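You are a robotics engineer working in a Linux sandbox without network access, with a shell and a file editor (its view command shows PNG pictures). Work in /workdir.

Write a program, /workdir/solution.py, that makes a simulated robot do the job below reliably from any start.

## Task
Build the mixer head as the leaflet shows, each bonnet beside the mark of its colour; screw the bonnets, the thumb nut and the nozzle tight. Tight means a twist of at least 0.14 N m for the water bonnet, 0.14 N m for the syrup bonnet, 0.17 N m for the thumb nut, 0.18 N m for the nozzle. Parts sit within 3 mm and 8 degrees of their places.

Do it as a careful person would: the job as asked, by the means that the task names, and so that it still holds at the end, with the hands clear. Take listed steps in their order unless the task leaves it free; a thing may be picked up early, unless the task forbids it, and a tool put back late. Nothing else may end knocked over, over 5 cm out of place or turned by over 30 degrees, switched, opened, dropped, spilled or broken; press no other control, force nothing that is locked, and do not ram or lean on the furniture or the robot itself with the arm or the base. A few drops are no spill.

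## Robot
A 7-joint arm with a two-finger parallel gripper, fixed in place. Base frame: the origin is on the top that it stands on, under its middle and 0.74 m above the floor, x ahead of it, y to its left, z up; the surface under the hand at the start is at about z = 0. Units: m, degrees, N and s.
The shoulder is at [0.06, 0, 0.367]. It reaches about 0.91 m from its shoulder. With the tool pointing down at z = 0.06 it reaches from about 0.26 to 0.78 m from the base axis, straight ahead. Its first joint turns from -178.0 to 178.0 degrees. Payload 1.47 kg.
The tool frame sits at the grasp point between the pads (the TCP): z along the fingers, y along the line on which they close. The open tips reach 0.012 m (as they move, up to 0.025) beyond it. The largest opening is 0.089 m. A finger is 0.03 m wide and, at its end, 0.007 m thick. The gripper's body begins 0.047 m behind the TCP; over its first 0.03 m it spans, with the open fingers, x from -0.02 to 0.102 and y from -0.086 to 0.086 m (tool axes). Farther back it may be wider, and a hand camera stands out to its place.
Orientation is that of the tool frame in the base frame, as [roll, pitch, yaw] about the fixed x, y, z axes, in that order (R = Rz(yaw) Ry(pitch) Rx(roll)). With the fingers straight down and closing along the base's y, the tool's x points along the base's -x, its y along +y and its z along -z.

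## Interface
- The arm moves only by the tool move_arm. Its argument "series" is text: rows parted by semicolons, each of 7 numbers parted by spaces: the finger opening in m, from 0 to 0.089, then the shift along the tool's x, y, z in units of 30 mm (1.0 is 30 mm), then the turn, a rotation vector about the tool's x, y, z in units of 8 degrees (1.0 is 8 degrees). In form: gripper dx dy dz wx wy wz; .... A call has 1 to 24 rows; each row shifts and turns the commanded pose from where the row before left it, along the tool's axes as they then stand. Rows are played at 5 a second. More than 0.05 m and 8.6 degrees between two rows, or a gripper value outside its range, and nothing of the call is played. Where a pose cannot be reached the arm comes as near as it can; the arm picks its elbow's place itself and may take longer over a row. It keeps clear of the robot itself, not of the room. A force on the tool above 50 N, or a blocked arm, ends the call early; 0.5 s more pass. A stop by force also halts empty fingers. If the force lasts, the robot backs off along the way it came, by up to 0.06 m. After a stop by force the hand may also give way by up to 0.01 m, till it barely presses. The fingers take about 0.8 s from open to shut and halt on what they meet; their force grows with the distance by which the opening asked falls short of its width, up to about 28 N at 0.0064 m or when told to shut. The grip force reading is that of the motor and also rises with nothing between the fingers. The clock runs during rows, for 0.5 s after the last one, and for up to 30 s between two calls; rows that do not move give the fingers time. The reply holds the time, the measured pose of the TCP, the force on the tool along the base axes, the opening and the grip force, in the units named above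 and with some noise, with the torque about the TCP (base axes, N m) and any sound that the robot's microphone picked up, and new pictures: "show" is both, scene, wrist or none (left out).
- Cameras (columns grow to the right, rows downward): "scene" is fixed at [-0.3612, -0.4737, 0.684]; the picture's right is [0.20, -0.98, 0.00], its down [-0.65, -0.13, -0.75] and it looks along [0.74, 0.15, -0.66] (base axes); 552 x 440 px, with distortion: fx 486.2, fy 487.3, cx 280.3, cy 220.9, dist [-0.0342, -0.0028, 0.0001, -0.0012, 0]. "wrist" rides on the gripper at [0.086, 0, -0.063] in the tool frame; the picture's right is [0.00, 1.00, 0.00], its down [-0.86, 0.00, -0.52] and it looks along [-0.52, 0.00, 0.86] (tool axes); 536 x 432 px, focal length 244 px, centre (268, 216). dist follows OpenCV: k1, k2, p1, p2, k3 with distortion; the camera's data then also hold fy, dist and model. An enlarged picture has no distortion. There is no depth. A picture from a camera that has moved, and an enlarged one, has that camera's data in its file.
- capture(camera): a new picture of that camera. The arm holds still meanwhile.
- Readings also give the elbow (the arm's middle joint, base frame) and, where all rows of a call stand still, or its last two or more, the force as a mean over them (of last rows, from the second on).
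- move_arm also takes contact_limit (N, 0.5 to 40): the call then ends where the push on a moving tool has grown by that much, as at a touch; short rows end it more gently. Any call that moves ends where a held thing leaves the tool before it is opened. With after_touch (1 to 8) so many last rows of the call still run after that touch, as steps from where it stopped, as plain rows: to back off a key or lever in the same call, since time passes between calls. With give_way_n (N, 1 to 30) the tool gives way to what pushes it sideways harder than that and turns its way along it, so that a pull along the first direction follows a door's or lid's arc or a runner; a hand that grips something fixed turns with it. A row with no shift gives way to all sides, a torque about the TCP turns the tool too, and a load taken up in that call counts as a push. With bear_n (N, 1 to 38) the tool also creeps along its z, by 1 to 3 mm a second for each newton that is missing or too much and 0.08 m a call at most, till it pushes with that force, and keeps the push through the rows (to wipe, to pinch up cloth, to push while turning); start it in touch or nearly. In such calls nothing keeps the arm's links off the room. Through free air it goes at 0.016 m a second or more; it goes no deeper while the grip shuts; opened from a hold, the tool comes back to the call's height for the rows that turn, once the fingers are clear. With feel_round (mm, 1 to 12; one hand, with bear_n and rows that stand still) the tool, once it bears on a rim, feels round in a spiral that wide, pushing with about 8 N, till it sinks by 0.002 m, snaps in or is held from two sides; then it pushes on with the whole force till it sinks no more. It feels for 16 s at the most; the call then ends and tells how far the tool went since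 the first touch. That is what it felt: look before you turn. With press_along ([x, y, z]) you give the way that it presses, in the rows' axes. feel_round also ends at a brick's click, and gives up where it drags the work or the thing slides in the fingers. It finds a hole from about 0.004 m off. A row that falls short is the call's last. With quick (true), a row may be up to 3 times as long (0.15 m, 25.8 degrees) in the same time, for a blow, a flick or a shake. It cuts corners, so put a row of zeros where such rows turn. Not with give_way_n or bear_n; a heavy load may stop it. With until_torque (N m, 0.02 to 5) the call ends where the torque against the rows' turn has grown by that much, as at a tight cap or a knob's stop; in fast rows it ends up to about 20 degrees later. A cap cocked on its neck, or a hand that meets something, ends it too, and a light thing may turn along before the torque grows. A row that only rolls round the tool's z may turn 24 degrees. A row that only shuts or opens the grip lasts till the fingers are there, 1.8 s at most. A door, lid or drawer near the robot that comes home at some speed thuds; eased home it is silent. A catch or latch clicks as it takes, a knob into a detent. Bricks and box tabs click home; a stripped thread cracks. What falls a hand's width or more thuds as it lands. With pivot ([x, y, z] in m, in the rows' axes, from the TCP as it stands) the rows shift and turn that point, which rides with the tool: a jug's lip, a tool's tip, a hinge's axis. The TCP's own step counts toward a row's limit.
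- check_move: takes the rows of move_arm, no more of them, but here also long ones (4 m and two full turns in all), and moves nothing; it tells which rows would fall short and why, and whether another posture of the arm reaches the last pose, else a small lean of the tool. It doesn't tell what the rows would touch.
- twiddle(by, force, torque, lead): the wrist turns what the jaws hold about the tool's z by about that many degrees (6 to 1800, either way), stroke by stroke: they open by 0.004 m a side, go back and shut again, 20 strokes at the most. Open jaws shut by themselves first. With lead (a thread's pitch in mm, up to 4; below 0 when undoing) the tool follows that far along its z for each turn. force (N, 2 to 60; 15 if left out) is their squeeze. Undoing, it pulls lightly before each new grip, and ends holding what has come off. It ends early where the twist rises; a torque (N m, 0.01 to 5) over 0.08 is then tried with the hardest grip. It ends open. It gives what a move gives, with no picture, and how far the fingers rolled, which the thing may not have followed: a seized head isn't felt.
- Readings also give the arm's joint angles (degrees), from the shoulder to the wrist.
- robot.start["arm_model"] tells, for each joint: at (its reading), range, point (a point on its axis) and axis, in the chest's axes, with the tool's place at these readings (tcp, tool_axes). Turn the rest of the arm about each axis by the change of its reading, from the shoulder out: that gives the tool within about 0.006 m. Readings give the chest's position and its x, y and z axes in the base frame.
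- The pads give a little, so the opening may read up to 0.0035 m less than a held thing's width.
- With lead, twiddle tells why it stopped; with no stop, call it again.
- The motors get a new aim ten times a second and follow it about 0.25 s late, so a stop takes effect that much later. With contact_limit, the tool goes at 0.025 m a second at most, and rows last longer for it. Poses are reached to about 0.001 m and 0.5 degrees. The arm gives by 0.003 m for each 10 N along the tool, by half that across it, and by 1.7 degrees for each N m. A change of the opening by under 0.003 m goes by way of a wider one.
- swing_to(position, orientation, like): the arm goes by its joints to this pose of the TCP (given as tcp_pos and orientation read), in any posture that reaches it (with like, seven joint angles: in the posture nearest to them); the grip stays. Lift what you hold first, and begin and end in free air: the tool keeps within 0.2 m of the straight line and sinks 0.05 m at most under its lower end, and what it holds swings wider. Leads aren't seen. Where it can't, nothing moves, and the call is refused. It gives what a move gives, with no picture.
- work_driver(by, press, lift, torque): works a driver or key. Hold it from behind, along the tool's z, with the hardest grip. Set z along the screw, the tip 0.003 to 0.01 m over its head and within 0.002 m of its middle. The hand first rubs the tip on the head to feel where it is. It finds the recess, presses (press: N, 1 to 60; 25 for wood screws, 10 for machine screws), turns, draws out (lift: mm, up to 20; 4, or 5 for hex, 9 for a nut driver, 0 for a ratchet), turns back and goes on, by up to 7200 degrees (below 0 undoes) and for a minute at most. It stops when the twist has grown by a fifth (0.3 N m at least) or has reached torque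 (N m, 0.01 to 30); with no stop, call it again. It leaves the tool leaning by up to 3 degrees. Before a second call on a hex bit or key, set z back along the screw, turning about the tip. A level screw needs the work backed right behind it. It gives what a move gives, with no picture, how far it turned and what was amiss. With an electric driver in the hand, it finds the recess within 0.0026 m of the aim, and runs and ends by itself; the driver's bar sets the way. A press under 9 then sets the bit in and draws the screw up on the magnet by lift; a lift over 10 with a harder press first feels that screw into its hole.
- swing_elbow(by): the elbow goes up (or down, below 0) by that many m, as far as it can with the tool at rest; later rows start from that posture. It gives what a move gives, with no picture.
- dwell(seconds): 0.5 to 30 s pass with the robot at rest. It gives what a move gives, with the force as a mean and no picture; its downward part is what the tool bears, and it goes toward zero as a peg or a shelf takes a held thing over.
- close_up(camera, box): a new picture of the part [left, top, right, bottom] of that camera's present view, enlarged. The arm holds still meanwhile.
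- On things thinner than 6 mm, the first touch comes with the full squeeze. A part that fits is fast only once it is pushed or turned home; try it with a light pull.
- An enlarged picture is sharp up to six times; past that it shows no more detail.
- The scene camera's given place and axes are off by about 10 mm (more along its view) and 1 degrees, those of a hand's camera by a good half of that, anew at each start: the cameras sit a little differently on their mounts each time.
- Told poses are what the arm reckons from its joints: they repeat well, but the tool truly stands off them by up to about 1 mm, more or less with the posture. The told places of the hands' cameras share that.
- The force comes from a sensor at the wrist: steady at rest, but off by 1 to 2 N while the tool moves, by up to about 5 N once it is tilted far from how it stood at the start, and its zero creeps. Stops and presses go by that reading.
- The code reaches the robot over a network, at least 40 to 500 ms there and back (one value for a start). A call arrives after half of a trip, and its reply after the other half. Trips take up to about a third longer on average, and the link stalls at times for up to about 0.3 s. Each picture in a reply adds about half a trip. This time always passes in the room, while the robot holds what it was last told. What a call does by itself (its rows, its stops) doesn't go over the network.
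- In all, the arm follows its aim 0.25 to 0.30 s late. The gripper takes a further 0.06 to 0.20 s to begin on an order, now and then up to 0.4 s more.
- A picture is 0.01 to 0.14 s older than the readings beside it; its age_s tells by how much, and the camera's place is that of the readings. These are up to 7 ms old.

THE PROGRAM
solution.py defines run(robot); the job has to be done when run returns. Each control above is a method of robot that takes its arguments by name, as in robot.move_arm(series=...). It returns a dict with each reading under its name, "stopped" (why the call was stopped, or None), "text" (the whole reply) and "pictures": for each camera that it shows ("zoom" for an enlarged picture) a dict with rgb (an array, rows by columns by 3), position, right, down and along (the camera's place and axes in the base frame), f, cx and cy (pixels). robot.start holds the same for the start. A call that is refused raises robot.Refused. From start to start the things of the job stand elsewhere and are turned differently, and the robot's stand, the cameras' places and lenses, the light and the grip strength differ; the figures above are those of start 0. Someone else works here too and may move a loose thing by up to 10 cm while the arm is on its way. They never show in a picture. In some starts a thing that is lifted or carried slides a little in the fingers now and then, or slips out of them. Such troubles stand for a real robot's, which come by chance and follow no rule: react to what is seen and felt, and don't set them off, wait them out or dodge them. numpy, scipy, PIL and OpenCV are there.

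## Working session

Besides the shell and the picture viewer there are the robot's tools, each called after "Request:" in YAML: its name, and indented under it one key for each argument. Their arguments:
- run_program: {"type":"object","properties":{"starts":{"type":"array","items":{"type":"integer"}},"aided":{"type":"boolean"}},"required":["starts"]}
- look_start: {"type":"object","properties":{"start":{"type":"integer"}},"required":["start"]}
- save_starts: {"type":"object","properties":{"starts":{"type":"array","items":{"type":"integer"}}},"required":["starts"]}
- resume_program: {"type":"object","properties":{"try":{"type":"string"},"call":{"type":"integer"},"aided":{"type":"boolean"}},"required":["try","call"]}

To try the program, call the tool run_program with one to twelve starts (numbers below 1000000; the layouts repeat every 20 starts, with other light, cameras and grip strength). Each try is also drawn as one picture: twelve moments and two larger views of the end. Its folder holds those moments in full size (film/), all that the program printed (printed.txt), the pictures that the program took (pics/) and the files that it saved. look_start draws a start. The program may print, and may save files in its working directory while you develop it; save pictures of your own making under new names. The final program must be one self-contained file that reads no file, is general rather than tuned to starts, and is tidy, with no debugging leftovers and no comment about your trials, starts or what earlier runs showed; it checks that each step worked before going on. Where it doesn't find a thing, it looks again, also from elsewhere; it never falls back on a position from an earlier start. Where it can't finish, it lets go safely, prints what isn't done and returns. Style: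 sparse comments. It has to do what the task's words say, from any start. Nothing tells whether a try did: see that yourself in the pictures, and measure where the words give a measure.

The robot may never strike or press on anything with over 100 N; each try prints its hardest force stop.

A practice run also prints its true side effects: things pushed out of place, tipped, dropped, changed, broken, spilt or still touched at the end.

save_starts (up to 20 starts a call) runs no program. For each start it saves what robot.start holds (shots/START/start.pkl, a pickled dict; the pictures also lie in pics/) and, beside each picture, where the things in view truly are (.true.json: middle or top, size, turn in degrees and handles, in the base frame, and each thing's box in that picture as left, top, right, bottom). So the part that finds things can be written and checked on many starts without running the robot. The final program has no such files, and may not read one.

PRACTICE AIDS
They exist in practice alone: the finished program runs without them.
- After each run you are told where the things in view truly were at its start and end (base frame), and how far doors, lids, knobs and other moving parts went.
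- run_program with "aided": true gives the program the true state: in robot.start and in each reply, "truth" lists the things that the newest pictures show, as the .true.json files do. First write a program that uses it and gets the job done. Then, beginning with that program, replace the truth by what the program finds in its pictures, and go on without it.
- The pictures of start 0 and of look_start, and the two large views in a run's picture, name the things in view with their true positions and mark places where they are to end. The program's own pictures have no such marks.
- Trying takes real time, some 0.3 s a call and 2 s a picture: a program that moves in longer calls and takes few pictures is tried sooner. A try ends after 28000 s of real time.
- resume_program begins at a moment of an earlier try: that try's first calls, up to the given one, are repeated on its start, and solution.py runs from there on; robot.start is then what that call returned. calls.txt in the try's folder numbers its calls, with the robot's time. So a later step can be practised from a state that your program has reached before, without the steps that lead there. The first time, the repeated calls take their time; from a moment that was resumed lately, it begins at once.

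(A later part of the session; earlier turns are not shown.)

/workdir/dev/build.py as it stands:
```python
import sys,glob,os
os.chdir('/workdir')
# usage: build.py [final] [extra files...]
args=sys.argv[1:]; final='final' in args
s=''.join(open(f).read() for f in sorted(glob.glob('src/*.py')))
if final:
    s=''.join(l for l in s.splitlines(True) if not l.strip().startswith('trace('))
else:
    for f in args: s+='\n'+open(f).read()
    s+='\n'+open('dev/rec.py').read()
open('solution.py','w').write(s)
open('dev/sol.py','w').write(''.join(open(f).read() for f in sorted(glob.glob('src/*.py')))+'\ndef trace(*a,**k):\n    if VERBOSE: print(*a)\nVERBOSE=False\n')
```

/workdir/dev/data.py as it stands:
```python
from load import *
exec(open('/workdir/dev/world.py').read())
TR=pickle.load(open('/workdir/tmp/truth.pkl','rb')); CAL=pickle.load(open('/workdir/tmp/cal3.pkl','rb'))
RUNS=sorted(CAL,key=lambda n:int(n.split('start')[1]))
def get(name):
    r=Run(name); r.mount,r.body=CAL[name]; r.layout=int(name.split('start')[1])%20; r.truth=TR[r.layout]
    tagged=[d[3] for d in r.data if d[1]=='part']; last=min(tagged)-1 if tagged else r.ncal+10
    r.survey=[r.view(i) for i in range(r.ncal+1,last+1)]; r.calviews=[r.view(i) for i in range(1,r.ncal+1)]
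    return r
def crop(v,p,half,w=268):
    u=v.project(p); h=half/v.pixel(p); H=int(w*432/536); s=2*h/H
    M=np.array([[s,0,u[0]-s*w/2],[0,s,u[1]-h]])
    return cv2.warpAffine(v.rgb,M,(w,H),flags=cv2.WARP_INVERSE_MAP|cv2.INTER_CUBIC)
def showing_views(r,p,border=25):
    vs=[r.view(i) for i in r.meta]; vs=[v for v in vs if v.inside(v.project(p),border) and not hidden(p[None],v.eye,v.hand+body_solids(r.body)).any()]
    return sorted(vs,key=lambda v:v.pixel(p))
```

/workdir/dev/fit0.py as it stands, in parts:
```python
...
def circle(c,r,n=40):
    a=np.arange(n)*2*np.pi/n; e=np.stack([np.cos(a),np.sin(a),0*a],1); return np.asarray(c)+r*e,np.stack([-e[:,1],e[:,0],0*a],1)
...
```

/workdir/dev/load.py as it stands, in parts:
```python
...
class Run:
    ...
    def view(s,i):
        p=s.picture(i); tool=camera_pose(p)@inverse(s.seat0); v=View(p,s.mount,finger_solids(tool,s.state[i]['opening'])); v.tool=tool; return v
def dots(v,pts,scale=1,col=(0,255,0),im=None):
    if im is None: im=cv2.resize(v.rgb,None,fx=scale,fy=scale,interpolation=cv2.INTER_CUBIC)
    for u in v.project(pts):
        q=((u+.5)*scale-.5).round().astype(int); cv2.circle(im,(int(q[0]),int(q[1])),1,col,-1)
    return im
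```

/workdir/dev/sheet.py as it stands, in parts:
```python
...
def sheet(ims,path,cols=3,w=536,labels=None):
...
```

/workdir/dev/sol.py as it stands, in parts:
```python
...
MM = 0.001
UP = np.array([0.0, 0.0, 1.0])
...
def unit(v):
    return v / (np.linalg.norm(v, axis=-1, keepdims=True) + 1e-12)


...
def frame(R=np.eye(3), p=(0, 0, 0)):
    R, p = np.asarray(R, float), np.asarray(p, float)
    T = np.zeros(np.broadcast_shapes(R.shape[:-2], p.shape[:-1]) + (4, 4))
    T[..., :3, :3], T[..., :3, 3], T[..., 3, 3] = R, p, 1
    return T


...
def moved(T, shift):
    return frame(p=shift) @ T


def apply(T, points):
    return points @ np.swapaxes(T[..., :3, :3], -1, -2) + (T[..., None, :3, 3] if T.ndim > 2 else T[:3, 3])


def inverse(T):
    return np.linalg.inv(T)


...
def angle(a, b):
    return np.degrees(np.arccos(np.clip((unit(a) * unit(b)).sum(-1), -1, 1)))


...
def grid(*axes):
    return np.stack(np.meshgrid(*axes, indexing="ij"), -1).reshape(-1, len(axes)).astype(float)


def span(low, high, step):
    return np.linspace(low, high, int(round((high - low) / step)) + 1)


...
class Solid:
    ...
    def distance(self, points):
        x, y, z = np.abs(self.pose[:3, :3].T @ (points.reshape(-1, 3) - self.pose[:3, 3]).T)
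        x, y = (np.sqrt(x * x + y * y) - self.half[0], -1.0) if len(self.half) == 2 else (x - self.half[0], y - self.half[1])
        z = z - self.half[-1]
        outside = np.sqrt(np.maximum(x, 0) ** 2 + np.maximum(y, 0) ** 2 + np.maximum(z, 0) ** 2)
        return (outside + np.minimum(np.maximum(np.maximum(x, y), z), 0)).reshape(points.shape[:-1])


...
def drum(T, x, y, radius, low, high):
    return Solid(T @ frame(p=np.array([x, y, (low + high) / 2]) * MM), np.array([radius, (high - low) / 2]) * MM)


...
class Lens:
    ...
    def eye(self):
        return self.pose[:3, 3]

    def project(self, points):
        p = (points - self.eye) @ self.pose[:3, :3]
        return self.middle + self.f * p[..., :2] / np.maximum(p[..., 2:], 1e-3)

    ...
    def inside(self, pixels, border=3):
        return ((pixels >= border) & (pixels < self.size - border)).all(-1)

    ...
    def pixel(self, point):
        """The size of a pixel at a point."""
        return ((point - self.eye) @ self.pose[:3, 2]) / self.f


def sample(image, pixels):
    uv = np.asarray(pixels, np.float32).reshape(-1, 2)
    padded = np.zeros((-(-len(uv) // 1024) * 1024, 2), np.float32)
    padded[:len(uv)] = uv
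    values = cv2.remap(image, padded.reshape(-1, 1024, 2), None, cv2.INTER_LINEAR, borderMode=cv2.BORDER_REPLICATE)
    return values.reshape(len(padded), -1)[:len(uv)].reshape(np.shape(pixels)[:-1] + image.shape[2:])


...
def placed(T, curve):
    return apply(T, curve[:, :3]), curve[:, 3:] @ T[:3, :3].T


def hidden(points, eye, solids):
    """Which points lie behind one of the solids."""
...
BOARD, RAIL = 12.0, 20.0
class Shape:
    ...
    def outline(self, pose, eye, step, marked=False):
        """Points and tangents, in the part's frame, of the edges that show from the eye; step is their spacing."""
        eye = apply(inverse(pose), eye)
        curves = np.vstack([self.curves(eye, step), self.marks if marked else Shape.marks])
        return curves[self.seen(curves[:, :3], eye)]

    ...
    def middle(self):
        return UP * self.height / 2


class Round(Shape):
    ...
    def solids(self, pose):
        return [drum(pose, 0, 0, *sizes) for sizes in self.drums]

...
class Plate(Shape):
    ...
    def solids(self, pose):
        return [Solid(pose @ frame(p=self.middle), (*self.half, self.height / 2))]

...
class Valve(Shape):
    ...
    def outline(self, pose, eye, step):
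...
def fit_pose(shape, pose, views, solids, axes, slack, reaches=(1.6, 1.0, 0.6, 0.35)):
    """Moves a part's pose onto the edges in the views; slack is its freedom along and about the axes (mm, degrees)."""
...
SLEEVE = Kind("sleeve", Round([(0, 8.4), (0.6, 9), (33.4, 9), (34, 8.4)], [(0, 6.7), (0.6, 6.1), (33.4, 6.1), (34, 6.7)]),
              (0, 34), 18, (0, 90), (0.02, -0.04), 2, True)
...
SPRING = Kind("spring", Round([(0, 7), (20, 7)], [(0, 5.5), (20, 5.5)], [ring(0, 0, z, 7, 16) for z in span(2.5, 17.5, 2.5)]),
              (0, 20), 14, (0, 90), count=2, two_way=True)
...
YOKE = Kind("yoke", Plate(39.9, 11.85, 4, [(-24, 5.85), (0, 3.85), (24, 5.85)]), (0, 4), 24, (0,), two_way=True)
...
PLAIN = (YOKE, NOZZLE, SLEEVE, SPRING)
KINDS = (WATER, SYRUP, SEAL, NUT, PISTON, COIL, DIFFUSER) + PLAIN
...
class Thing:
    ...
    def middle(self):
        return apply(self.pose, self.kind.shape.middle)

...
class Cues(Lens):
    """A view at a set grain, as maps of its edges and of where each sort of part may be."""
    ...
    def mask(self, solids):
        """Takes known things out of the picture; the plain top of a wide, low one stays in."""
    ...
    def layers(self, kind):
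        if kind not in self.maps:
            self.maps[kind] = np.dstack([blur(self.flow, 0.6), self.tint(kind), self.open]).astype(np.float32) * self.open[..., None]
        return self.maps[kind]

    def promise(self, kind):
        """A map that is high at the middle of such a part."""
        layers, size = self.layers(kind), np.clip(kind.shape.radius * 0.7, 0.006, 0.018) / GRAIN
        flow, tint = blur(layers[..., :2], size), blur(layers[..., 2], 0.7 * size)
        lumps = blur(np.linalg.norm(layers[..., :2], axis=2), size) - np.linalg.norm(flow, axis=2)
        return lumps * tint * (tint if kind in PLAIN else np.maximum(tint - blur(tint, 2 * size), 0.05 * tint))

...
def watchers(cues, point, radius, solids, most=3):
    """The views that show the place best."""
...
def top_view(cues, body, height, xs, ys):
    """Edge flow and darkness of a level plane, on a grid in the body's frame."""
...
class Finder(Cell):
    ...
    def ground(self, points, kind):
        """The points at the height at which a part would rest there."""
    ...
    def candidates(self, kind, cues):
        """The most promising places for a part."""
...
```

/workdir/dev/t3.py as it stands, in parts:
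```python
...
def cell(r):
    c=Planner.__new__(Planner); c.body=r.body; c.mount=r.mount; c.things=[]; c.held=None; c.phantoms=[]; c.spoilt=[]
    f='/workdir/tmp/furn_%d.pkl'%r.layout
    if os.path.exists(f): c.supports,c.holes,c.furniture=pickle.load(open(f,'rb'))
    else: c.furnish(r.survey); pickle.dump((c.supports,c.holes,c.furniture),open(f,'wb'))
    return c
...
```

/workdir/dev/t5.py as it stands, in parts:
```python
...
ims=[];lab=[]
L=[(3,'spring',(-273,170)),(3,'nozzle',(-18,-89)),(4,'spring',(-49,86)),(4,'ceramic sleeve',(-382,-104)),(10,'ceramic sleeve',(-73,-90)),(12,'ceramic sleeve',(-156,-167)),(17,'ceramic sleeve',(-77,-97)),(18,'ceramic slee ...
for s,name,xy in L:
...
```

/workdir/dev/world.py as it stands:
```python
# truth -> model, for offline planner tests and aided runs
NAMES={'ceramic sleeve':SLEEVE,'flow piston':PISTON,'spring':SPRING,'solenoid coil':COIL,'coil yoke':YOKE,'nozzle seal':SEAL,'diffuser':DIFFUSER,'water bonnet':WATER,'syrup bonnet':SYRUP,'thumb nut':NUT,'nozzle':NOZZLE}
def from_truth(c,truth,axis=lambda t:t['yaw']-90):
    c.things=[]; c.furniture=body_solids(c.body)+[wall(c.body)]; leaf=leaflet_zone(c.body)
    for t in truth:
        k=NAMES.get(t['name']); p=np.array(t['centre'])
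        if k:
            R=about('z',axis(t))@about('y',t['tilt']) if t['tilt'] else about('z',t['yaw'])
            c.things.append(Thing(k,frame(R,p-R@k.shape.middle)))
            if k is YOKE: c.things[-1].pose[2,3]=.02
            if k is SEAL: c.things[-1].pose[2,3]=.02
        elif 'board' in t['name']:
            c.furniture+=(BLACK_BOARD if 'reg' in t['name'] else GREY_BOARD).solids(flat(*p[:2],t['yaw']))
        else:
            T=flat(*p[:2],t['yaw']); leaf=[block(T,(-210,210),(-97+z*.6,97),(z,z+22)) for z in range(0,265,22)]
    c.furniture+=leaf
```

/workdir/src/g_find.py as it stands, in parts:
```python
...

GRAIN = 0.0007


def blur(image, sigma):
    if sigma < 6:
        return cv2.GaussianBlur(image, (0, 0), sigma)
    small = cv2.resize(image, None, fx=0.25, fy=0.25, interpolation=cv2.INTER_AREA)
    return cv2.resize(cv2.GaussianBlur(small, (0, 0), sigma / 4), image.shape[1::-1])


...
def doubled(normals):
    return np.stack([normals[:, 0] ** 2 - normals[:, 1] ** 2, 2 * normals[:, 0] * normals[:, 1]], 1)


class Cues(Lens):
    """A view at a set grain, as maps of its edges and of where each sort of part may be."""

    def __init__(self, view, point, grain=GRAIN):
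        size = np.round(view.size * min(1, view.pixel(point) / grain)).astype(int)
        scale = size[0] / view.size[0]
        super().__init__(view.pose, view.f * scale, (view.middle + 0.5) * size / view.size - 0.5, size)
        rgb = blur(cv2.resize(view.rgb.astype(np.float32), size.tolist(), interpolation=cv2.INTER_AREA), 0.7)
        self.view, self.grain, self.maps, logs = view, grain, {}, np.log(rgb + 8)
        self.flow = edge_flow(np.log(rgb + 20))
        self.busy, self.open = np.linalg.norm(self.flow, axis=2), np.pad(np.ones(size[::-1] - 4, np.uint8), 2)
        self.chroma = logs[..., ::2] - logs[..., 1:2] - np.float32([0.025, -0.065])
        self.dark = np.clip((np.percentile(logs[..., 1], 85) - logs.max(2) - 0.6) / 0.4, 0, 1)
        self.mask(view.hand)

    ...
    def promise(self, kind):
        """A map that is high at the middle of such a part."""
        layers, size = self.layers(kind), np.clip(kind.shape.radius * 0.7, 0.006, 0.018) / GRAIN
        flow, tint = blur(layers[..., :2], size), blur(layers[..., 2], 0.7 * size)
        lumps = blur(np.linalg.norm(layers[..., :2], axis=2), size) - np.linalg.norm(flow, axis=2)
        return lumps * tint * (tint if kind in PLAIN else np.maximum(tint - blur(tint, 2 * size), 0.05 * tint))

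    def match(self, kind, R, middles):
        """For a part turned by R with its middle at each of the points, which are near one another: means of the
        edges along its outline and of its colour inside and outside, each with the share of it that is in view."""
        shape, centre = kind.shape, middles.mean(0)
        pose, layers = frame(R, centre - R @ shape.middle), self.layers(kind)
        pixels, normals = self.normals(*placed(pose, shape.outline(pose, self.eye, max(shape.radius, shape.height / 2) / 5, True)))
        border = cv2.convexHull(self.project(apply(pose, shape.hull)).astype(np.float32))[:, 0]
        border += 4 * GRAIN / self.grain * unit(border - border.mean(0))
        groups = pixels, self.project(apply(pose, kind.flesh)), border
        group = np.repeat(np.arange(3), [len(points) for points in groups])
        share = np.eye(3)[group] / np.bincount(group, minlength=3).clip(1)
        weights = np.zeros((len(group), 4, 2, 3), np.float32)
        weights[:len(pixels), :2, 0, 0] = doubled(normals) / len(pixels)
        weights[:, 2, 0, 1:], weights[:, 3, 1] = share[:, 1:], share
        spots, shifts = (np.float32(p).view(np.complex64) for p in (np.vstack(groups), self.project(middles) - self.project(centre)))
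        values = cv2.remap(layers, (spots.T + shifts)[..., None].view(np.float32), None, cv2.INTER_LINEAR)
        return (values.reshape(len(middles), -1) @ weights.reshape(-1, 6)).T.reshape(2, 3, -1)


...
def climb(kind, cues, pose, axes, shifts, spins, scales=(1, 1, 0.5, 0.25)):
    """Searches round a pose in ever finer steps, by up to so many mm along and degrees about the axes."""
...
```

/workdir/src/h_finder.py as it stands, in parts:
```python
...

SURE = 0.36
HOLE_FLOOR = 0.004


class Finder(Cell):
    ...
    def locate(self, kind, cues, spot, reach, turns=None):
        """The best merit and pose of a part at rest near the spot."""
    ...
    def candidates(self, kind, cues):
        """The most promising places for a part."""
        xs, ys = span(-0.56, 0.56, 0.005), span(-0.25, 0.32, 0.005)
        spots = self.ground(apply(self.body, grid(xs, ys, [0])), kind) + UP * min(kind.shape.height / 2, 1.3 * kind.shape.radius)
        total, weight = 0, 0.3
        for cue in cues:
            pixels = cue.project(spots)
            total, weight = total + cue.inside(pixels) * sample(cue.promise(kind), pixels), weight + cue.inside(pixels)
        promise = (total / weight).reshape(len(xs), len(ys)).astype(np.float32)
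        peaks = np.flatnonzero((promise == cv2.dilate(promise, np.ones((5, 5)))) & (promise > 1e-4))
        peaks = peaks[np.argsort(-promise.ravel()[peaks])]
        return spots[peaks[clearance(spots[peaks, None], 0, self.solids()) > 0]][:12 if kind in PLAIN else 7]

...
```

View /workdir/tmp/a.png

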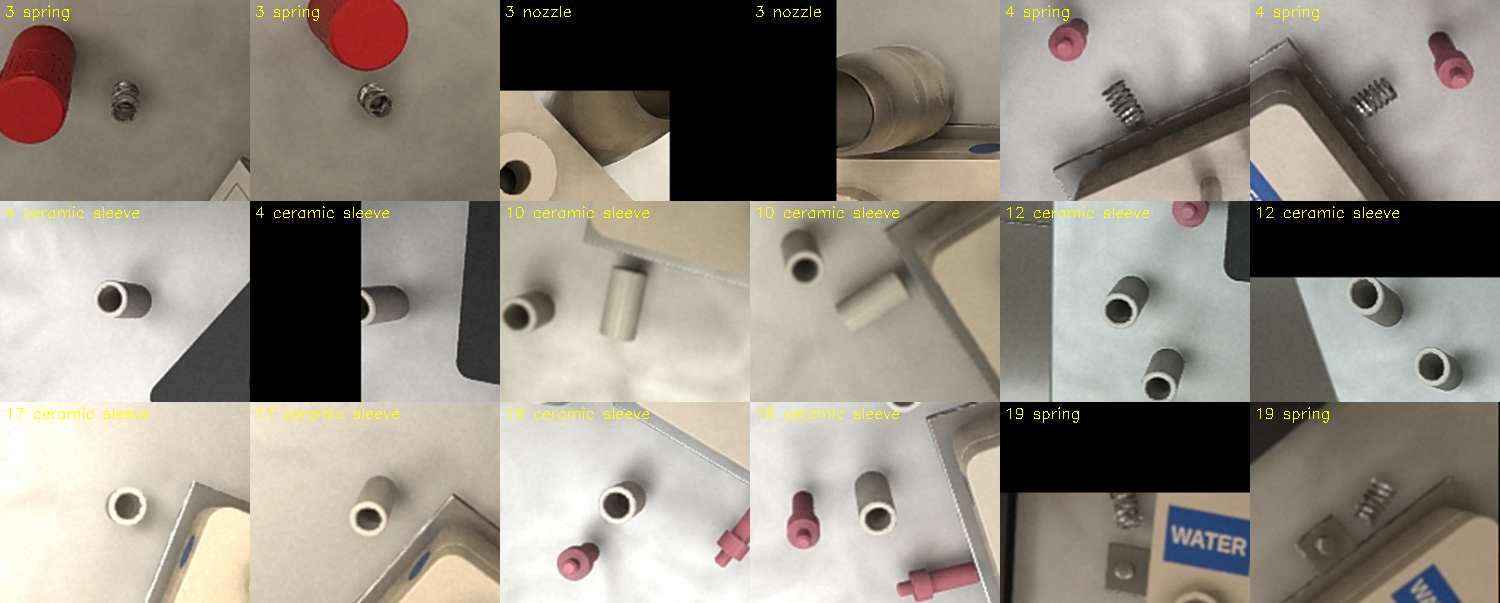

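```bash
cd /workdir/dev; cat > t6.py <<'E'
from t3 import *
ims=[];lab=[]
L=[(4,'ceramic sleeve',(-382,-104)),(12,'ceramic sleeve',(-156,-167)),(18,'ceramic sleeve',(-71,-105))]
for s,name,xy in L:
    r=get([n for n in RUNS if n.endswith('start%d'%s)][0]); c=cell(r); cues=[Cues(v,r.body[:3,3]) for v in r.survey]; k=NAMES[name]
    t=min([t for t in r.truth if t['name']==name],key=lambda t:np.linalg.norm(apply(inverse(r.body),np.array(t['centre']))[:2]/MM-xy))
    p=np.array(t['centre'])
    class D: pass
    d=D(); d.body=r.body; from_truth(d,r.truth); c.things=[q for q in d.things if q.kind not in (SPRING,SLEEVE)]
    boards = [solid for solid in c.supports[3:]] + [drum(frame(p=middle), 0, 0, q / MM + 1, BOARD, BOARD + 1) for middle, q in c.holes]
    for q in cues: q.mask(boards+[s for s in c.solids() if s not in c.supports[3:]])
    xs, ys = span(-0.56, 0.56, 0.005), span(-0.25, 0.32, 0.005)
    spots = c.ground(apply(c.body, grid(xs, ys, [0])), k) + UP * min(k.shape.height / 2, 1.3 * k.shape.radius)
    total, weight = 0, 0.3
    for cue in cues:
        pixels = cue.project(spots)
        total, weight = total + cue.inside(pixels) * sample(cue.promise(k), pixels), weight + cue.inside(pixels)
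    pr=(total / weight).reshape(len(xs), len(ys)).T[::-1]
    im=cv2.resize(np.clip(pr/pr.max()*255,0,255).astype(np.uint8),None,fx=3,fy=3); im=np.dstack([im]*3)
    def mark(p,col): q=apply(inverse(c.body),p); cv2.circle(im,(int((q[0]+.56)/.005*3+1),int((.32-q[1])/.005*3+1)),9,col,1)
    for q in c.candidates(k,cues): mark(q,(0,0,255))
    mark(p,(0,255,0)); 
    q=watchers(cues,p,.01,c.solids())[0]; ly=q.layers(k)
    ims.append(np.hstack([im,cv2.resize(np.clip(np.dstack([np.linalg.norm(ly[...,:2],axis=2),ly[...,2],ly[...,2]])*255,0,255).astype(np.uint8),(428,im.shape[0])),cv2.resize(q.view.rgb[:,:,::-1],(428,im.shape[0]))]))
cv2.imwrite('/workdir/tmp/a.png',np.vstack(ims))
E
OMP_NUM_THREADS=1 timeout 500 python3 t6.py
```

```text
(no output)
```

View /workdir/tmp/a.png

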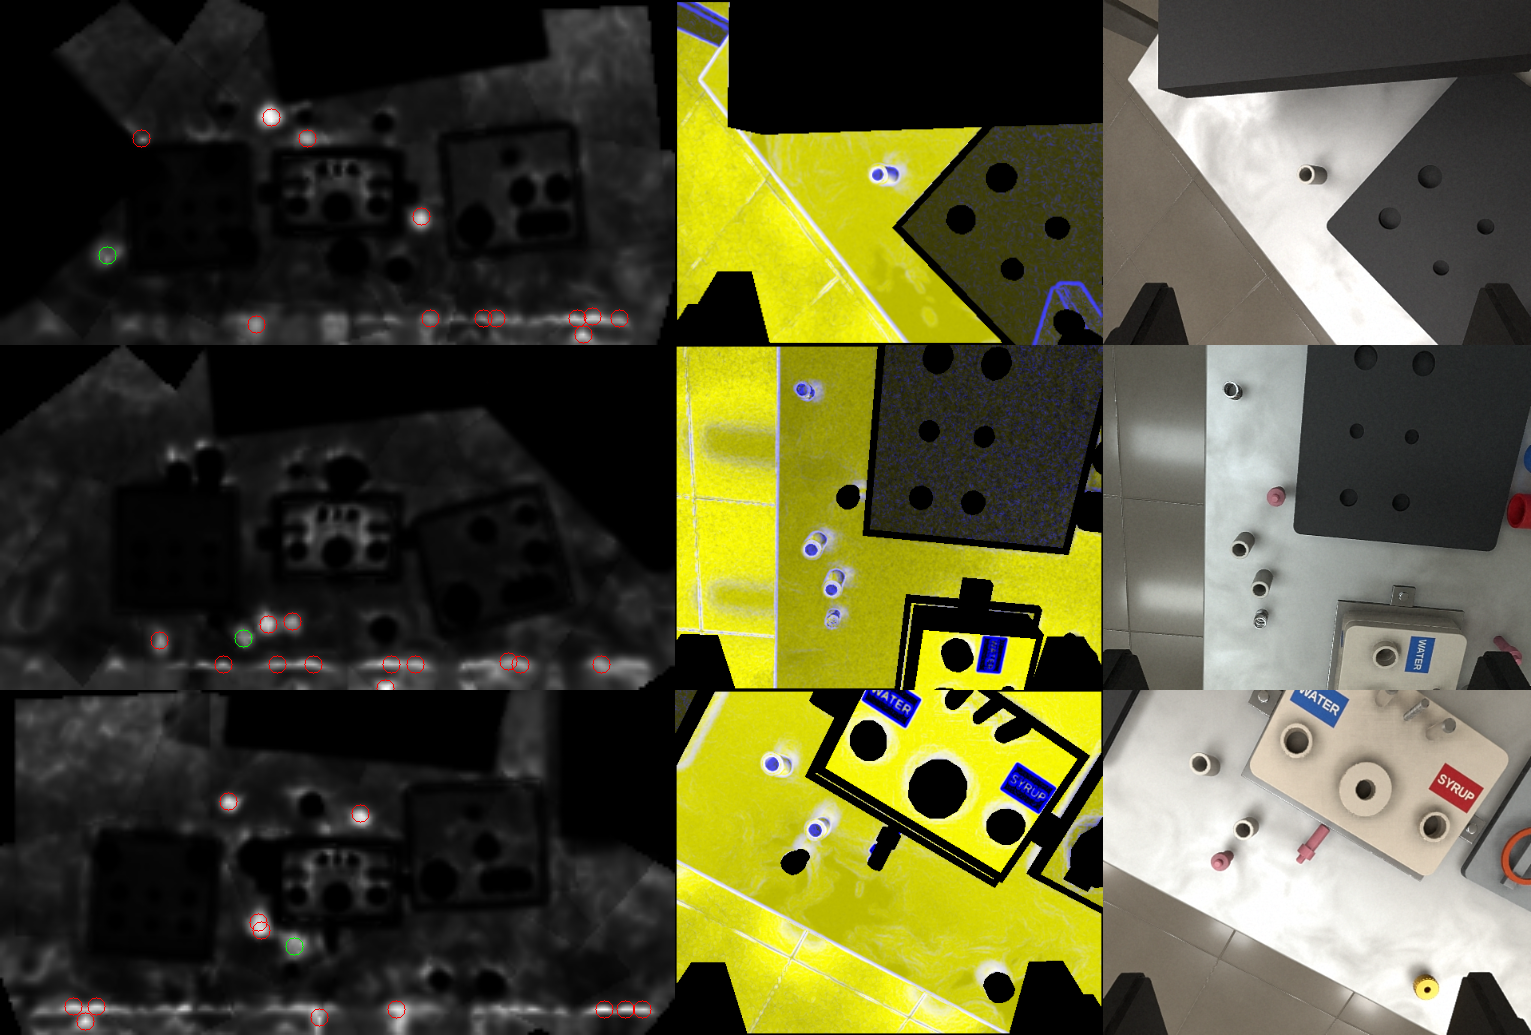

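```bash
cd /workdir/dev; cat > t7.py <<'E'
from t3 import *
def g(n):
    r=get(n); cues=[Cues(v,r.body[:3,3]) for v in r.survey]
    xs,ys=np.arange(-.45,.45,.002),np.arange(-.33,-.15,.002)
    P=top_view(cues,r.body,0,xs,ys); 
    e=[ys[np.argmin(P[:,sl,0].mean(1))]/MM for sl in (slice(0,150),slice(150,300),slice(300,450))]
    T=np.array([apply(inverse(r.body),np.array(t['centre'])) for t in r.truth if t['name'] in NAMES])/MM
    return '%s %s ymin %.0f ymax %.0f x %.0f %.0f'%(n[9:],np.round(e),T[:,1].min(),T[:,1].max(),T[:,0].min(),T[:,0].max())
with mp.Pool(2) as p: print(' | '.join(p.map(g,RUNS)))
E
OMP_NUM_THREADS=1 timeout 500 python3 t7.py
```

```text
0 [-208. -206. -208.] ymin -164 ymax 193 x -432 343 | 1 [-208. -208. -208.] ymin -167 ymax 183 x -440 379 | 2 [-208. -208. -208.] ymin -165 ymax 125 x -305 444 | 3 [-208. -208. -208.] ymin -168 ymax 170 x -429 354 | 4 [-206. -208. -208.] ymin -126 ymax 140 x -382 368 | 5 [-208. -208. -208.] ymin -175 ymax 116 x -331 361 | 6 [-208. -208. -208.] ymin -162 ymax 197 x -296 385 | 7 [-208. -208. -208.] ymin -171 ymax 134 x -450 322 | 8 [-208. -208. -208.] ymin -168 ymax 133 x -351 408 | 9 [-208. -208. -208.] ymin -174 ymax 173 x -414 383 | 10 [-208. -208. -208.] ymin -176 ymax 164 x -331 380 | 11 [-208. -208. -208.] ymin -182 ymax 168 x -429 322 | 12 [-208. -208. -208.] ymin -181 ymax 117 x -294 332 | 14 [-208. -208. -208.] ymin -172 ymax 187 x -300 352 | 15 [-208. -208. -208.] ymin -179 ymax 200 x -388 312 | 16 [-208. -208. -206.] ymin -157 ymax 133 x -394 390 | 17 [-208. -208. -208.] ymin -180 ymax 163 x -299 383 | 18 [-208. -208. -208.] ymin -166 ymax 132 x -384 282 | 19 [-208. -208. -208.] ymin -164 ymax 139 x -260 314
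```

```bash
cd /workdir; python3 - <<'E'
s=open('src/g_find.py').read()
a=s.index("        layers, size = self.layers(kind), np.clip"); b=s.index("    def match(")
s=s[:a]+'''        layers, size = self.layers(kind), np.clip(kind.shape.radius * 0.7, 0.006, 0.018) / GRAIN
        strength = np.linalg.norm(layers[..., :2], axis=2)
        flow, tint = blur(layers[..., :2] * strength[..., None], size), blur(layers[..., 2], 0.7 * size)
        lumps = blur(strength ** 2, size) - np.linalg.norm(flow, axis=2)
        return lumps * tint * (1 if kind in PLAIN else np.maximum(tint - blur(tint, 2 * size), 0.05 * tint))

'''+s[b:]
open('src/g_find.py','w').write(s)
s=open('src/h_finder.py').read()
s=s.replace("span(-0.25, 0.32, 0.005)","span(BENCH_EDGE + 0.018, 0.32, 0.005)").replace("SURE = 0.36\n","SURE = 0.36\nBENCH_EDGE = -0.208\n")
s=s.replace("(promise > 1e-4)","(promise > 3e-5)")
open('src/h_finder.py','w').write(s)
E
python3 dev/build.py; cd dev; OMP_NUM_THREADS=1 timeout 570 python3 t3.py | cut -c1-330
```

```text
start0 13s
start1 12s [sleeve 0.45 n2]
start2 12s [coil 0.54 n1] [nozzle 0.45 n2] [spring 0.48 n2]
start3 13s [coil 0.39 n1] | nozzle m0.40 n1 d369 tilt 89/7 at [-387.  -91.   37.] [nozzle 0.37 n2 TRUE] | spring m0.43 n2 d1 tilt 0/0 | spring m0.42 n2 d291 tilt 0/0 at [  75. -103.   10.] | MISSED spring [-273  170] | MISSED spring [-25 170] | MISSED nozzle [-18 -89]
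start4 12s [coil 0.44 n2] [diffuser 0.38 n2] [coil 0.38 n1] [spring 0.28 n2 TRUE] | MISSED spring [-49  86]
start5 13s
start6 14s | syrup bonnet m0.51 n3 d8 tilt 89/76
start7 14s [coil 0.41 n2] | nozzle m0.40 n2 d5 tilt 0/6
start8 13s [coil 0.38 n2] [nozzle 0.41 n1] | spring m0.45 n3 d1 tilt 0/0
start9 13s [coil 0.42 n1] [sleeve 0.44 n3]
start10 13s [coil 0.44 n2] [diffuser 0.42 n2] [syrup bonnet 0.38 n3] | spring m0.42 n2 d2 tilt 0/0
start11 12s [nozzle 0.39 n2] [nozzle 0.37 n2] [nozzle 0.37 n1] [spring 0.45 n2]
start12 13s
start14 13s | spring m0.43 n1 d2 tilt 0/0 [spring 0.37 n2]
start15 12s [coil 0.48 n2] [diffuser 0.37 n2] [sleeve 0.40 n2]
start16 12s [coil 0.45 n2] [nozzle 0.37 n2]
start17 12s [coil 0.41 n1] [coil 0.40 n2] [sleeve 0.44 n2] [sleeve 0.37 n2]
start18 12s [sleeve 0.40 n1] [spring 0.37 n3]
start19 13s | spring m0.40 n2 d232 tilt 0/0 at [ 285. -151.   10.] [spring 0.35 n3 TRUE] | MISSED spring [-114   31] | MISSED spring [  53 -153]
```

```bash
cd /workdir/dev; cat > t8.py <<'E'
from data import *
ims=[];lab=[]
r=Run('009_start11')
for i in (21,22,23,24,25,26,27,28): ims.append(r.view(i).rgb); lab.append('009 %d'%i)
for n in RUNS:
    r=get(n)
    for t in r.truth:
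        if t['name']=='spring':
            p=np.array(t['centre']); v=showing_views(r,p)
            if v and v[0].pixel(p)<.0004 and len(ims)<20: ims.append(crop(v[0],p,.022)); lab.append('%s %.2f t%d'%(n[9:],v[0].pixel(p)/MM,t['tilt']))
for s,xy in ((3,(75,-103)),(19,(285,-151))):
    r=get([n for n in RUNS if n.endswith('start%d'%s)][0]); p=apply(r.body,np.array([*xy,10])*MM)
    for v in [v for v in r.survey if v.inside(v.project(p),5)][:2]: ims.append(crop(v,p,.05)); lab.append('false %d'%s)
sheet(ims,'/workdir/tmp/a.png',6,260,lab)
E
OMP_NUM_THREADS=1 timeout 500 python3 t8.py
```

```text
(no output)
```

View /workdir/tmp/a.png

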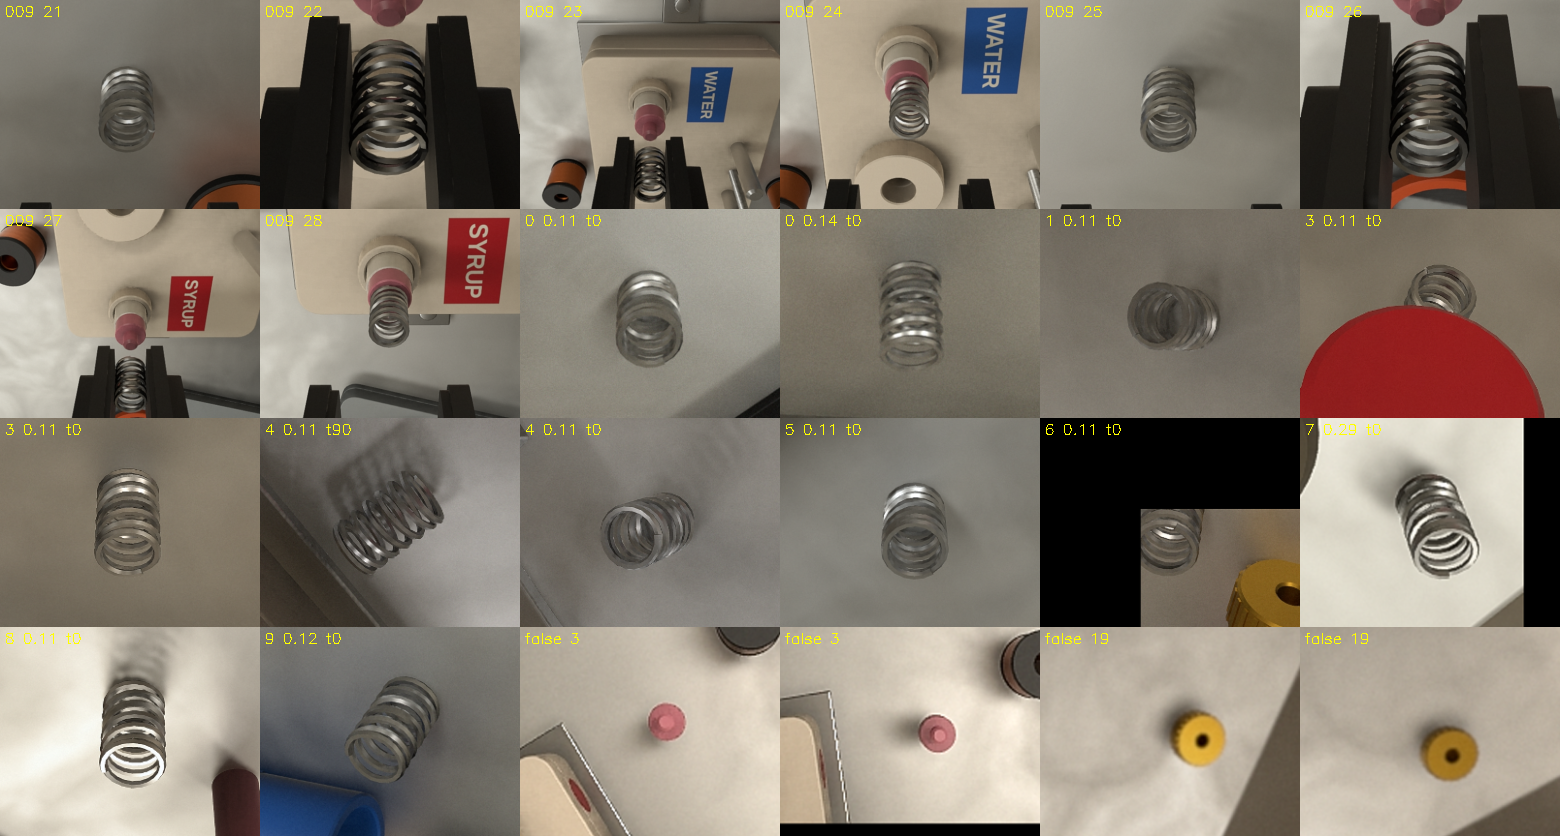

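```bash
cd /workdir; python3 - <<'E'
s=open('src/g_find.py').read()
s=s.replace('''    def __init__(self, view, point, grain=GRAIN):
''','''    def __init__(self, view, point, grain=GRAIN, screen=()):
''')
s=s.replace("self.view, self.grain, self.maps, logs = view, grain, {}, np.log(rgb + 8)","self.view, self.grain, self.screen, self.maps, logs = view, grain, screen, {}, np.log(rgb + 8)")
s=s.replace('''"""A view at a set grain, as maps of its edges and of where each sort of part may be."""''','''"""A view at a set grain, as maps of its edges and of where each sort of part may be; the screen may hide some of it."""''')
a=s.index("        pixels, normals = self.normals(*placed(pose, shape.outline"); b=s.index("        spots, shifts = ")
s=s[:a]+'''        points, tangents = placed(pose, shape.outline(pose, self.eye, max(shape.radius, shape.height / 2) / 5, True))
        pixels, normals = self.normals(points, tangents)
        border = cv2.convexHull(self.project(apply(pose, shape.hull)).astype(np.float32))[:, 0]
        border += 4 * GRAIN / self.grain * unit(border - border.mean(0))
        flesh = apply(pose, kind.flesh)
        groups = pixels, self.project(flesh), border
        group = np.repeat(np.arange(3), [len(members) for members in groups])
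        share = np.eye(3)[group] / np.bincount(group, minlength=3).clip(1)
        share[:-len(border)] *= ~hidden(np.vstack([points, flesh]), self.eye, self.screen)[:, None]
        weights = np.zeros((len(group), 4, 2, 3), np.float32)
        weights[:len(pixels), :2, 0, 0] = doubled(normals) * share[:len(pixels), :1]
        weights[:, 2, 0, 1:], weights[:, 3, 1] = share[:, 1:], share
'''+s[b:]
s=s.replace("GRAIN = 0.0007\n","GRAIN, FINE = 0.0007, 0.00035\n")
open('src/g_find.py','w').write(s)
s=open('src/h_finder.py').read()
s+='''
    def close_cues(self, thing, views):
        """Fine cues of a part, with the things that may stand before it."""
        screen = [solid for solid in self.solids([thing]) if solid.distance(thing.middle[None])[0] < 0.09 and solid.top > 0.013]
        return [Cues(view, thing.middle, FINE, screen) for view in views]

    def measure(self, thing, views):
        """The merit and the pose of a part in close views; it may have shifted, tipped over or be leaning on something."""
        kind, shape, cues = thing.kind, thing.kind.shape, self.close_cues(thing, views)
        rested, rest = self.locate(kind, cues, thing.middle, 0.012)
        spins = 12, 12, 6 * (abs(rest[2, 2]) < 0.9 or kind is YOKE)
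        score, pose = max((climb(kind, cues, start, np.eye(3), (3, 3, 3), spins) for start in (rest, thing.pose)), key=lambda entry: entry[0])
        if score < 1.15 * rested + 0.02:
            score, pose, slack = rested, rest, (1.5, 1.5, 0.2, 0.3, 0.3, 3)
        else:
            slack = 1.5, 1.5, 1.5, 3, 3, 3
        return score, pose if kind is SPRING else fit_pose(shape, pose, views, cues[0].screen, np.eye(3), slack)
'''
open('src/h_finder.py','w').write(s)
E
python3 dev/build.py; cd dev; cat > t9.py <<'E'
from t3 import *
def g(n):
    r=get(n); c=cell(r); out=[]
    class D: pass
    d=D(); d.body=r.body; from_truth(d,r.truth); c.things=d.things; T=[t for t in r.truth if t['name'] in NAMES]
    V=[r.view(i) for i in r.meta if i>r.ncal+len(r.survey)]
    rng=np.random.default_rng(0)
    for th,t in zip(list(c.things),T):
        p=th.middle; vs=[v for v in V if v.inside(v.project(p),130) and not hidden(p[None],v.eye,v.hand+c.solids([th])).any()][:2]
        if not vs: continue
        th.pose=moved(th.pose,[.003,-.002,0]); t0=time.time()
        m,P=c.measure(th,vs); e=(apply(P,th.kind.shape.middle)-p)/MM; th.pose=P
        fake=max((c.locate(k,c.close_cues(th,vs),p+[.0,.03,0],.012)[0],k.name) for k in (SPRING,SLEEVE) if k is not th.kind)
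        out.append((th.kind.name,n[9:],len(vs),m,np.linalg.norm(e),angle(P[:3,2],UP),t['tilt'],time.time()-t0,fake))
    return out
if __name__=='__main__':
  with mp.Pool(2) as p: R=sum(p.map(g,RUNS),[])
  for k in KINDS:
    L=[x for x in R if x[0]==k.name]
    if L: print(k.name,len(L),'merit',np.percentile([x[3] for x in L],[0,25,50,100]).round(2),'err',np.percentile([x[4] for x in L],[50,100]).round(1),'t %.1f'%np.mean([x[7] for x in L]),' '.join('[%s n%d m%.2f e%.1f %d/%d]'%x[1:7] for x in L if x[4]>2.5 or x[3]<.4 or (min(abs(x[5]-x[6]),abs(180-x[5]-x[6]))>3)))
  print('fakes',sorted([(round(x[8][0],2),x[8][1],x[0],x[1]) for x in R])[::-1][:8])
E
OMP_NUM_THREADS=1 timeout 570 python3 t9.py | cut -c1-600
```

```text
water bonnet 1 merit [0.77 0.77 0.77 0.77] err [1.7 1.7] t 1.4 
syrup bonnet 5 merit [0.68 0.74 0.77 0.83] err [1.3 1.6] t 1.9 
seal 4 merit [0.97 0.99 1.01 1.02] err [1.  1.2] t 0.7 
thumb nut 1 merit [0.85 0.85 0.85 0.85] err [1.4 1.4] t 1.9 
piston 7 merit [0.68 0.7  0.73 0.86] err [1.4 2.3] t 1.2 
coil 4 merit [0.84 0.85 0.87 0.94] err [1.2 1.6] t 0.8 
diffuser 6 merit [0.83 0.89 0.91 0.93] err [0.6 1.9] t 1.0 
yoke 6 merit [0.65 0.71 0.72 0.74] err [1.  1.4] t 1.8 
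nozzle 2 merit [0.55 0.55 0.56 0.57] err [1.5 2. ] t 1.0 
sleeve 5 merit [0.52 0.52 0.59 0.69] err [0.8 1.3] t 1.0 
spring 18 merit [0.36 0.53 0.57 0.71] err [ 1. 15.] t 0.6 [4 n2 m0.42 e1.8 97/90] [6 n1 m0.57 e15.0 67/0] [19 n2 m0.36 e0.2 89/90]
fakes [(np.float64(0.46), 'sleeve', 'piston', '8'), (np.float64(0.37), 'sleeve', 'thumb nut', '6'), (np.float64(0.37), 'sleeve', 'diffuser', '15'), (np.float64(0.37), 'sleeve', 'coil', '9'), (np.float64(0.34), 'sleeve', 'piston', '14'), (np.float64(0.34), 'sleeve', 'coil', '19'), (np.float64(0.32), 'sleeve', 'piston', '5'), (np.float64(0.31), 'sleeve', 'spring', '0')]
```

```bash
cd /workdir/dev; cat > t10.py <<'E'
from t3 import *
ims=[];lab=[]
for s in (4,6,19):
    n=[n for n in RUNS if n.endswith('start%d'%s)][0]
    r=get(n); c=cell(r)
    class D: pass
    d=D(); d.body=r.body; from_truth(d,r.truth); c.things=d.things
    V=[r.view(i) for i in r.meta if i>r.ncal+len(r.survey)]
    for th in [t for t in c.things if t.kind is SPRING]:
        p=th.middle; vs=[v for v in V if v.inside(v.project(p),130) and not hidden(p[None],v.eye,v.hand+c.solids([th])).any()][:2]
        if not vs: continue
        m,P=c.measure(th,vs); q=c.close_cues(th,vs)
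        print(s,m,[np.array(x.match(SPRING,P[:3,:3],apply(P,SPRING.shape.middle)[None]))[0,:,0] for x in q],'fake',[round(c.locate(SPRING,q,p+o,.008)[0],2) for o in np.array([[.028,0,0],[-.028,0,0],[0,.028,0],[0,-.028,0]])])
        for v in vs: ims.append(dots(v,apply(P,SPRING.shape.outline(P,v.eye,.001)[:,:3]))); lab.append(s)
sheet(ims,'/workdir/tmp/a.png',4,375,lab)
E
OMP_NUM_THREADS=1 timeout 570 python3 t10.py | cut -c1-600
```

```text
4 0.4164066765308442 [array([0.36, 0.83, 0.24], dtype=float32), array([0.27, 0.85, 0.41], dtype=float32)] fake [np.float64(0.01), np.float64(0.15), np.float64(0.09), np.float64(0.11)]
4 0.591867783157418 [array([0.53, 0.85, 0.27], dtype=float32), array([0.61, 0.9 , 0.33], dtype=float32)] fake [np.float64(0.06), np.float64(0.08), np.float64(0.04), np.float64(0.06)]
6 0.47643467831114805 [array([0.28, 0.38, 0.04], dtype=float32)] fake [np.float64(0.1), np.float64(0.0), np.float64(-0.09), np.float64(0.36)]
19 0.3609077908852635 [array([0.4 , 0.74, 0.38], dtype=float32), array([0.41, 0.65, 0.38], dtype=float32)] fake [np.float64(0.02), np.float64(0.16), np.float64(0.15), np.float64(0.07)]
```

View /workdir/tmp/a.png

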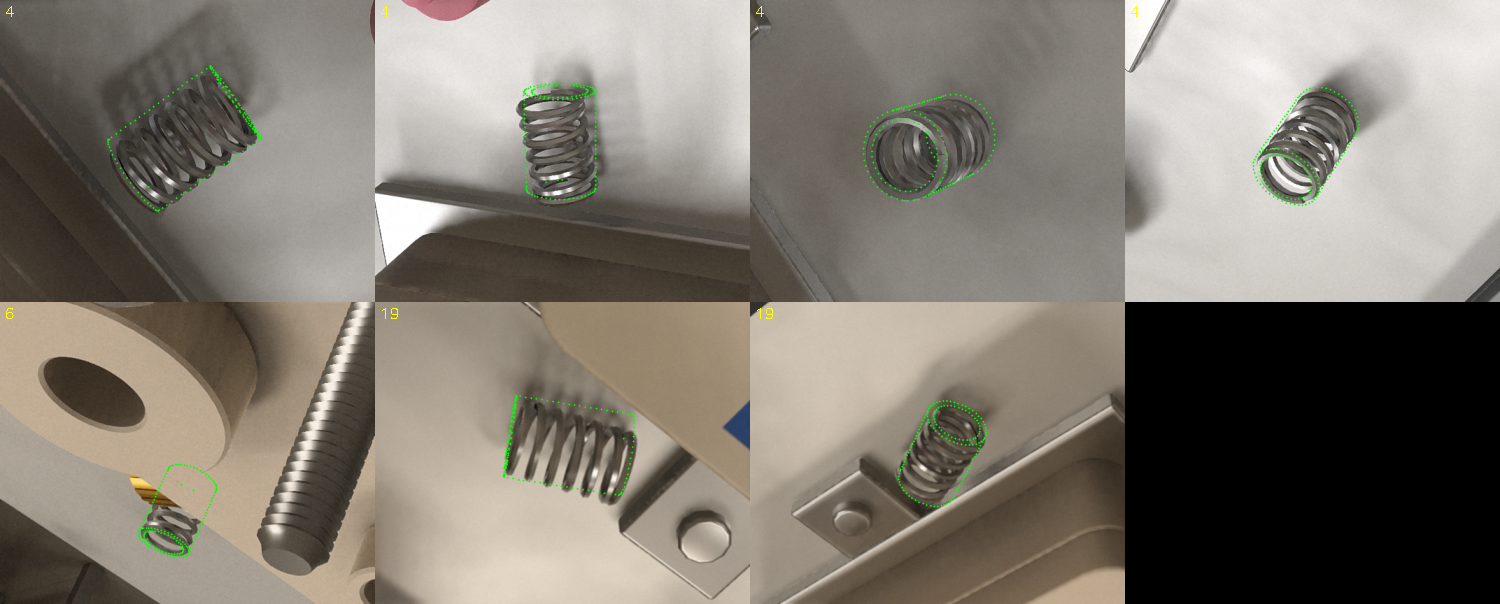

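```bash
cd /workdir; grep -h -E "miss|entry|in hand|body " runs/009_start11/trace.txt runs/012_start11/trace.txt | cut -c1-110 | head -36; grep -h -B2 -A4 -E "borne" runs/012_start11/trace.txt | cut -c1-330; grep -h "stop:" runs/0{09,10,11,12}_start11/trace.txt | cut -d: -f2- | sed 's/[0-9.]\+/N/g' | sort | uniq -c
```

```text
[19 p6 36s] in hand [-0.89 -0.48 -0.92] [ 0.44  0.25 -0.12]
[20 p7 36s] body [-0.08 -0.25  0.62]
[21 p7 39s] miss [0.25 0.34 4.33]
[22 p7 40s] entry [0.05 0.24 0.63] z 102.5 F [-0.3  0.  -0.5] T [-0.01 -0.05  0.  ] open 18.0 gf 27.60
[40 p10 72s] in hand [-0.06 -0.25 -0.1 ] [-0.05  0.18  0.  ]
[41 p11 72s] body [ 0.3  -0.26  0.19]
[42 p11 74s] miss [0.45 0.56 4.22]
[43 p11 76s] entry [-0.25 -0.74 -0.08] z 98.7 F [0.1 0.2 0.1] T [-0.03  0.    0.01] open 18.0 gf 24.90
[59 p14 105s] in hand [-0.11 -0.48  0.48] [ 0.43  0.19 -0.  ]
[60 p15 105s] body [ 0.37 -0.02  0.6 ]
[61 p15 108s] miss [ 0.43 -0.29  3.41]
[62 p15 110s] entry [ 0.13 -0.19  0.31] z 118.4 F [0.3 0.1 0. ] T [-0.02  0.04  0.  ] open 15.9 gf 22.30
[78 p18 139s] in hand [-0.22 -0.57  0.16] [ 0.65  0.22 -0.  ]
[79 p19 139s] body [-0.02  0.09  0.23]
[80 p19 143s] miss [-1.04  0.22  4.13]
[81 p19 144s] entry [0.16 0.52 0.33] z 118.2 F [0.1 0.3 0.1] T [-0.04 -0.01  0.  ] open 15.9 gf 25.60
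[97 p22 174s] in hand [-0. -0. -0.] [-0.  0. -0.]
[98 p23 174s] body [ 0.17 -0.39  0.59]
[99 p23 177s] miss [-0.12  0.53  4.66]
[100 p23 178s] entry [-0.42  0.03 -0.44] z 111.8 F [-0.3  0.3 -0.1] T [-0.05 -0.06  0.  ] open 14.5 gf 27.30
[116 p26 206s] in hand [0. 0. 0.] [-0.  0.  0.]
[117 p27 206s] body [ 0.37 -0.08  0.13]
[118 p27 209s] miss [-0.04  0.16  4.45]
[119 p27 210s] entry [ 0.06  0.26 -0.45] z 110.4 F [-0.3  0.3 -0.2] T [-0.03 -0.07 -0.01] open 14.5 gf 23.90
[26 p2 838s] in hand [-0.28 -0.3  -0.05] [-0.68 -0.12 -0.  ]
[27 p3 838s] body [ 0.07 -0.67  0.04]
[28 p3 841s] miss [0.04 0.36 4.53]
[29 p3 842s] entry [ 0.34  0.56 -0.27] z 75.7 F [ 0.1  0.5 -0.4] T [-0.07 -0.01  0.  ] open 53.9 gf 24.80
[46 p6 873s] in hand [ 0.51 -0.28  0.4 ] [-0.  1.  0.]
[47 p7 873s] body [ 0.31 -0.43  0.46]
[48 p7 876s] miss [ 0.23 -0.63  3.61]
[49 p7 877s] entry [-0.17  0.47 -0.29] z 101.3 F [ 0.   0.2 -0.5] T [-0.04 -0.01  0.01] open 13.9 gf 19.50
[66 p10 906s] in hand [ 0.25 -0.22 -1.13] [ 0.03 -0.28  0.  ]
[67 p11 906s] body [ 0.31 -0.57  0.28]
[68 p11 909s] miss [0.75 0.   3.33]
[69 p11 910s] entry [0.55 0.4  0.23] z 125.5 F [ 0.1  0.4 -1.4] T [-0.07 -0.01  0.  ] open 51.6 gf 27.60
[70 p11 916s] sunk foot 52.9 z 92.4 F [0.4 0.1 0.2] T [-0.03  0.08  0.  ] open 51.6 gf 28.10
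[71 p11 918s]   rest foot 52.9 [0.24, 0.2, -0.04] z 92.4 F [0.3 0.3 0. ] T [-0.03  0.04 -0.01] open 51.6 gf 28.10
[72 p11 920s] borne foot 52.9 z 92.4 F [-0.4 -0.6  2.6] T [-0.02  0.12  0.01] open 51.6 gf 28.00
[73 p11 928s] twiddle {'by': np.float64(130.7), 'lead': 2, 'torque': 0.27} [ 69.5  23.2 -18.7 134.6  17.6  24.4 121.8] fingers rolled: 131.0 | strokes: 2 z 88.2 F [-0.1  0.3 -0.4] T [-0.04 -0.05 -0.01] open 65.3 gf 0.10
[74 p12 928s] cap [  0.09 -24.02  48.39] 0.45
[76 p12 941s] twiddle {'by': np.float64(235.9), 'lead': 2, 'torque': 0.27} [ 59.7  22.2  -9.9 135.1   9.9  23.3 106.1] fingers rolled: 236.0 | strokes: 2 z 87.8 F [-0.1  0.  -0.6] T [ 0.   -0.06  0.  ] open 65.3 gf 0.00
[77 p13 941s] cap [  0.04 -23.95  48.01] 0.42
     15  stopped in row N: the force on the tool changed by as much as was asked; the commanded pose now lies on the row's line, as far along as the tool got
      1  stopped in row N: the torque grew by the amount asked; the commanded pose is now the measured one
      2  the twist at the wrist rose to the torque asked for
```

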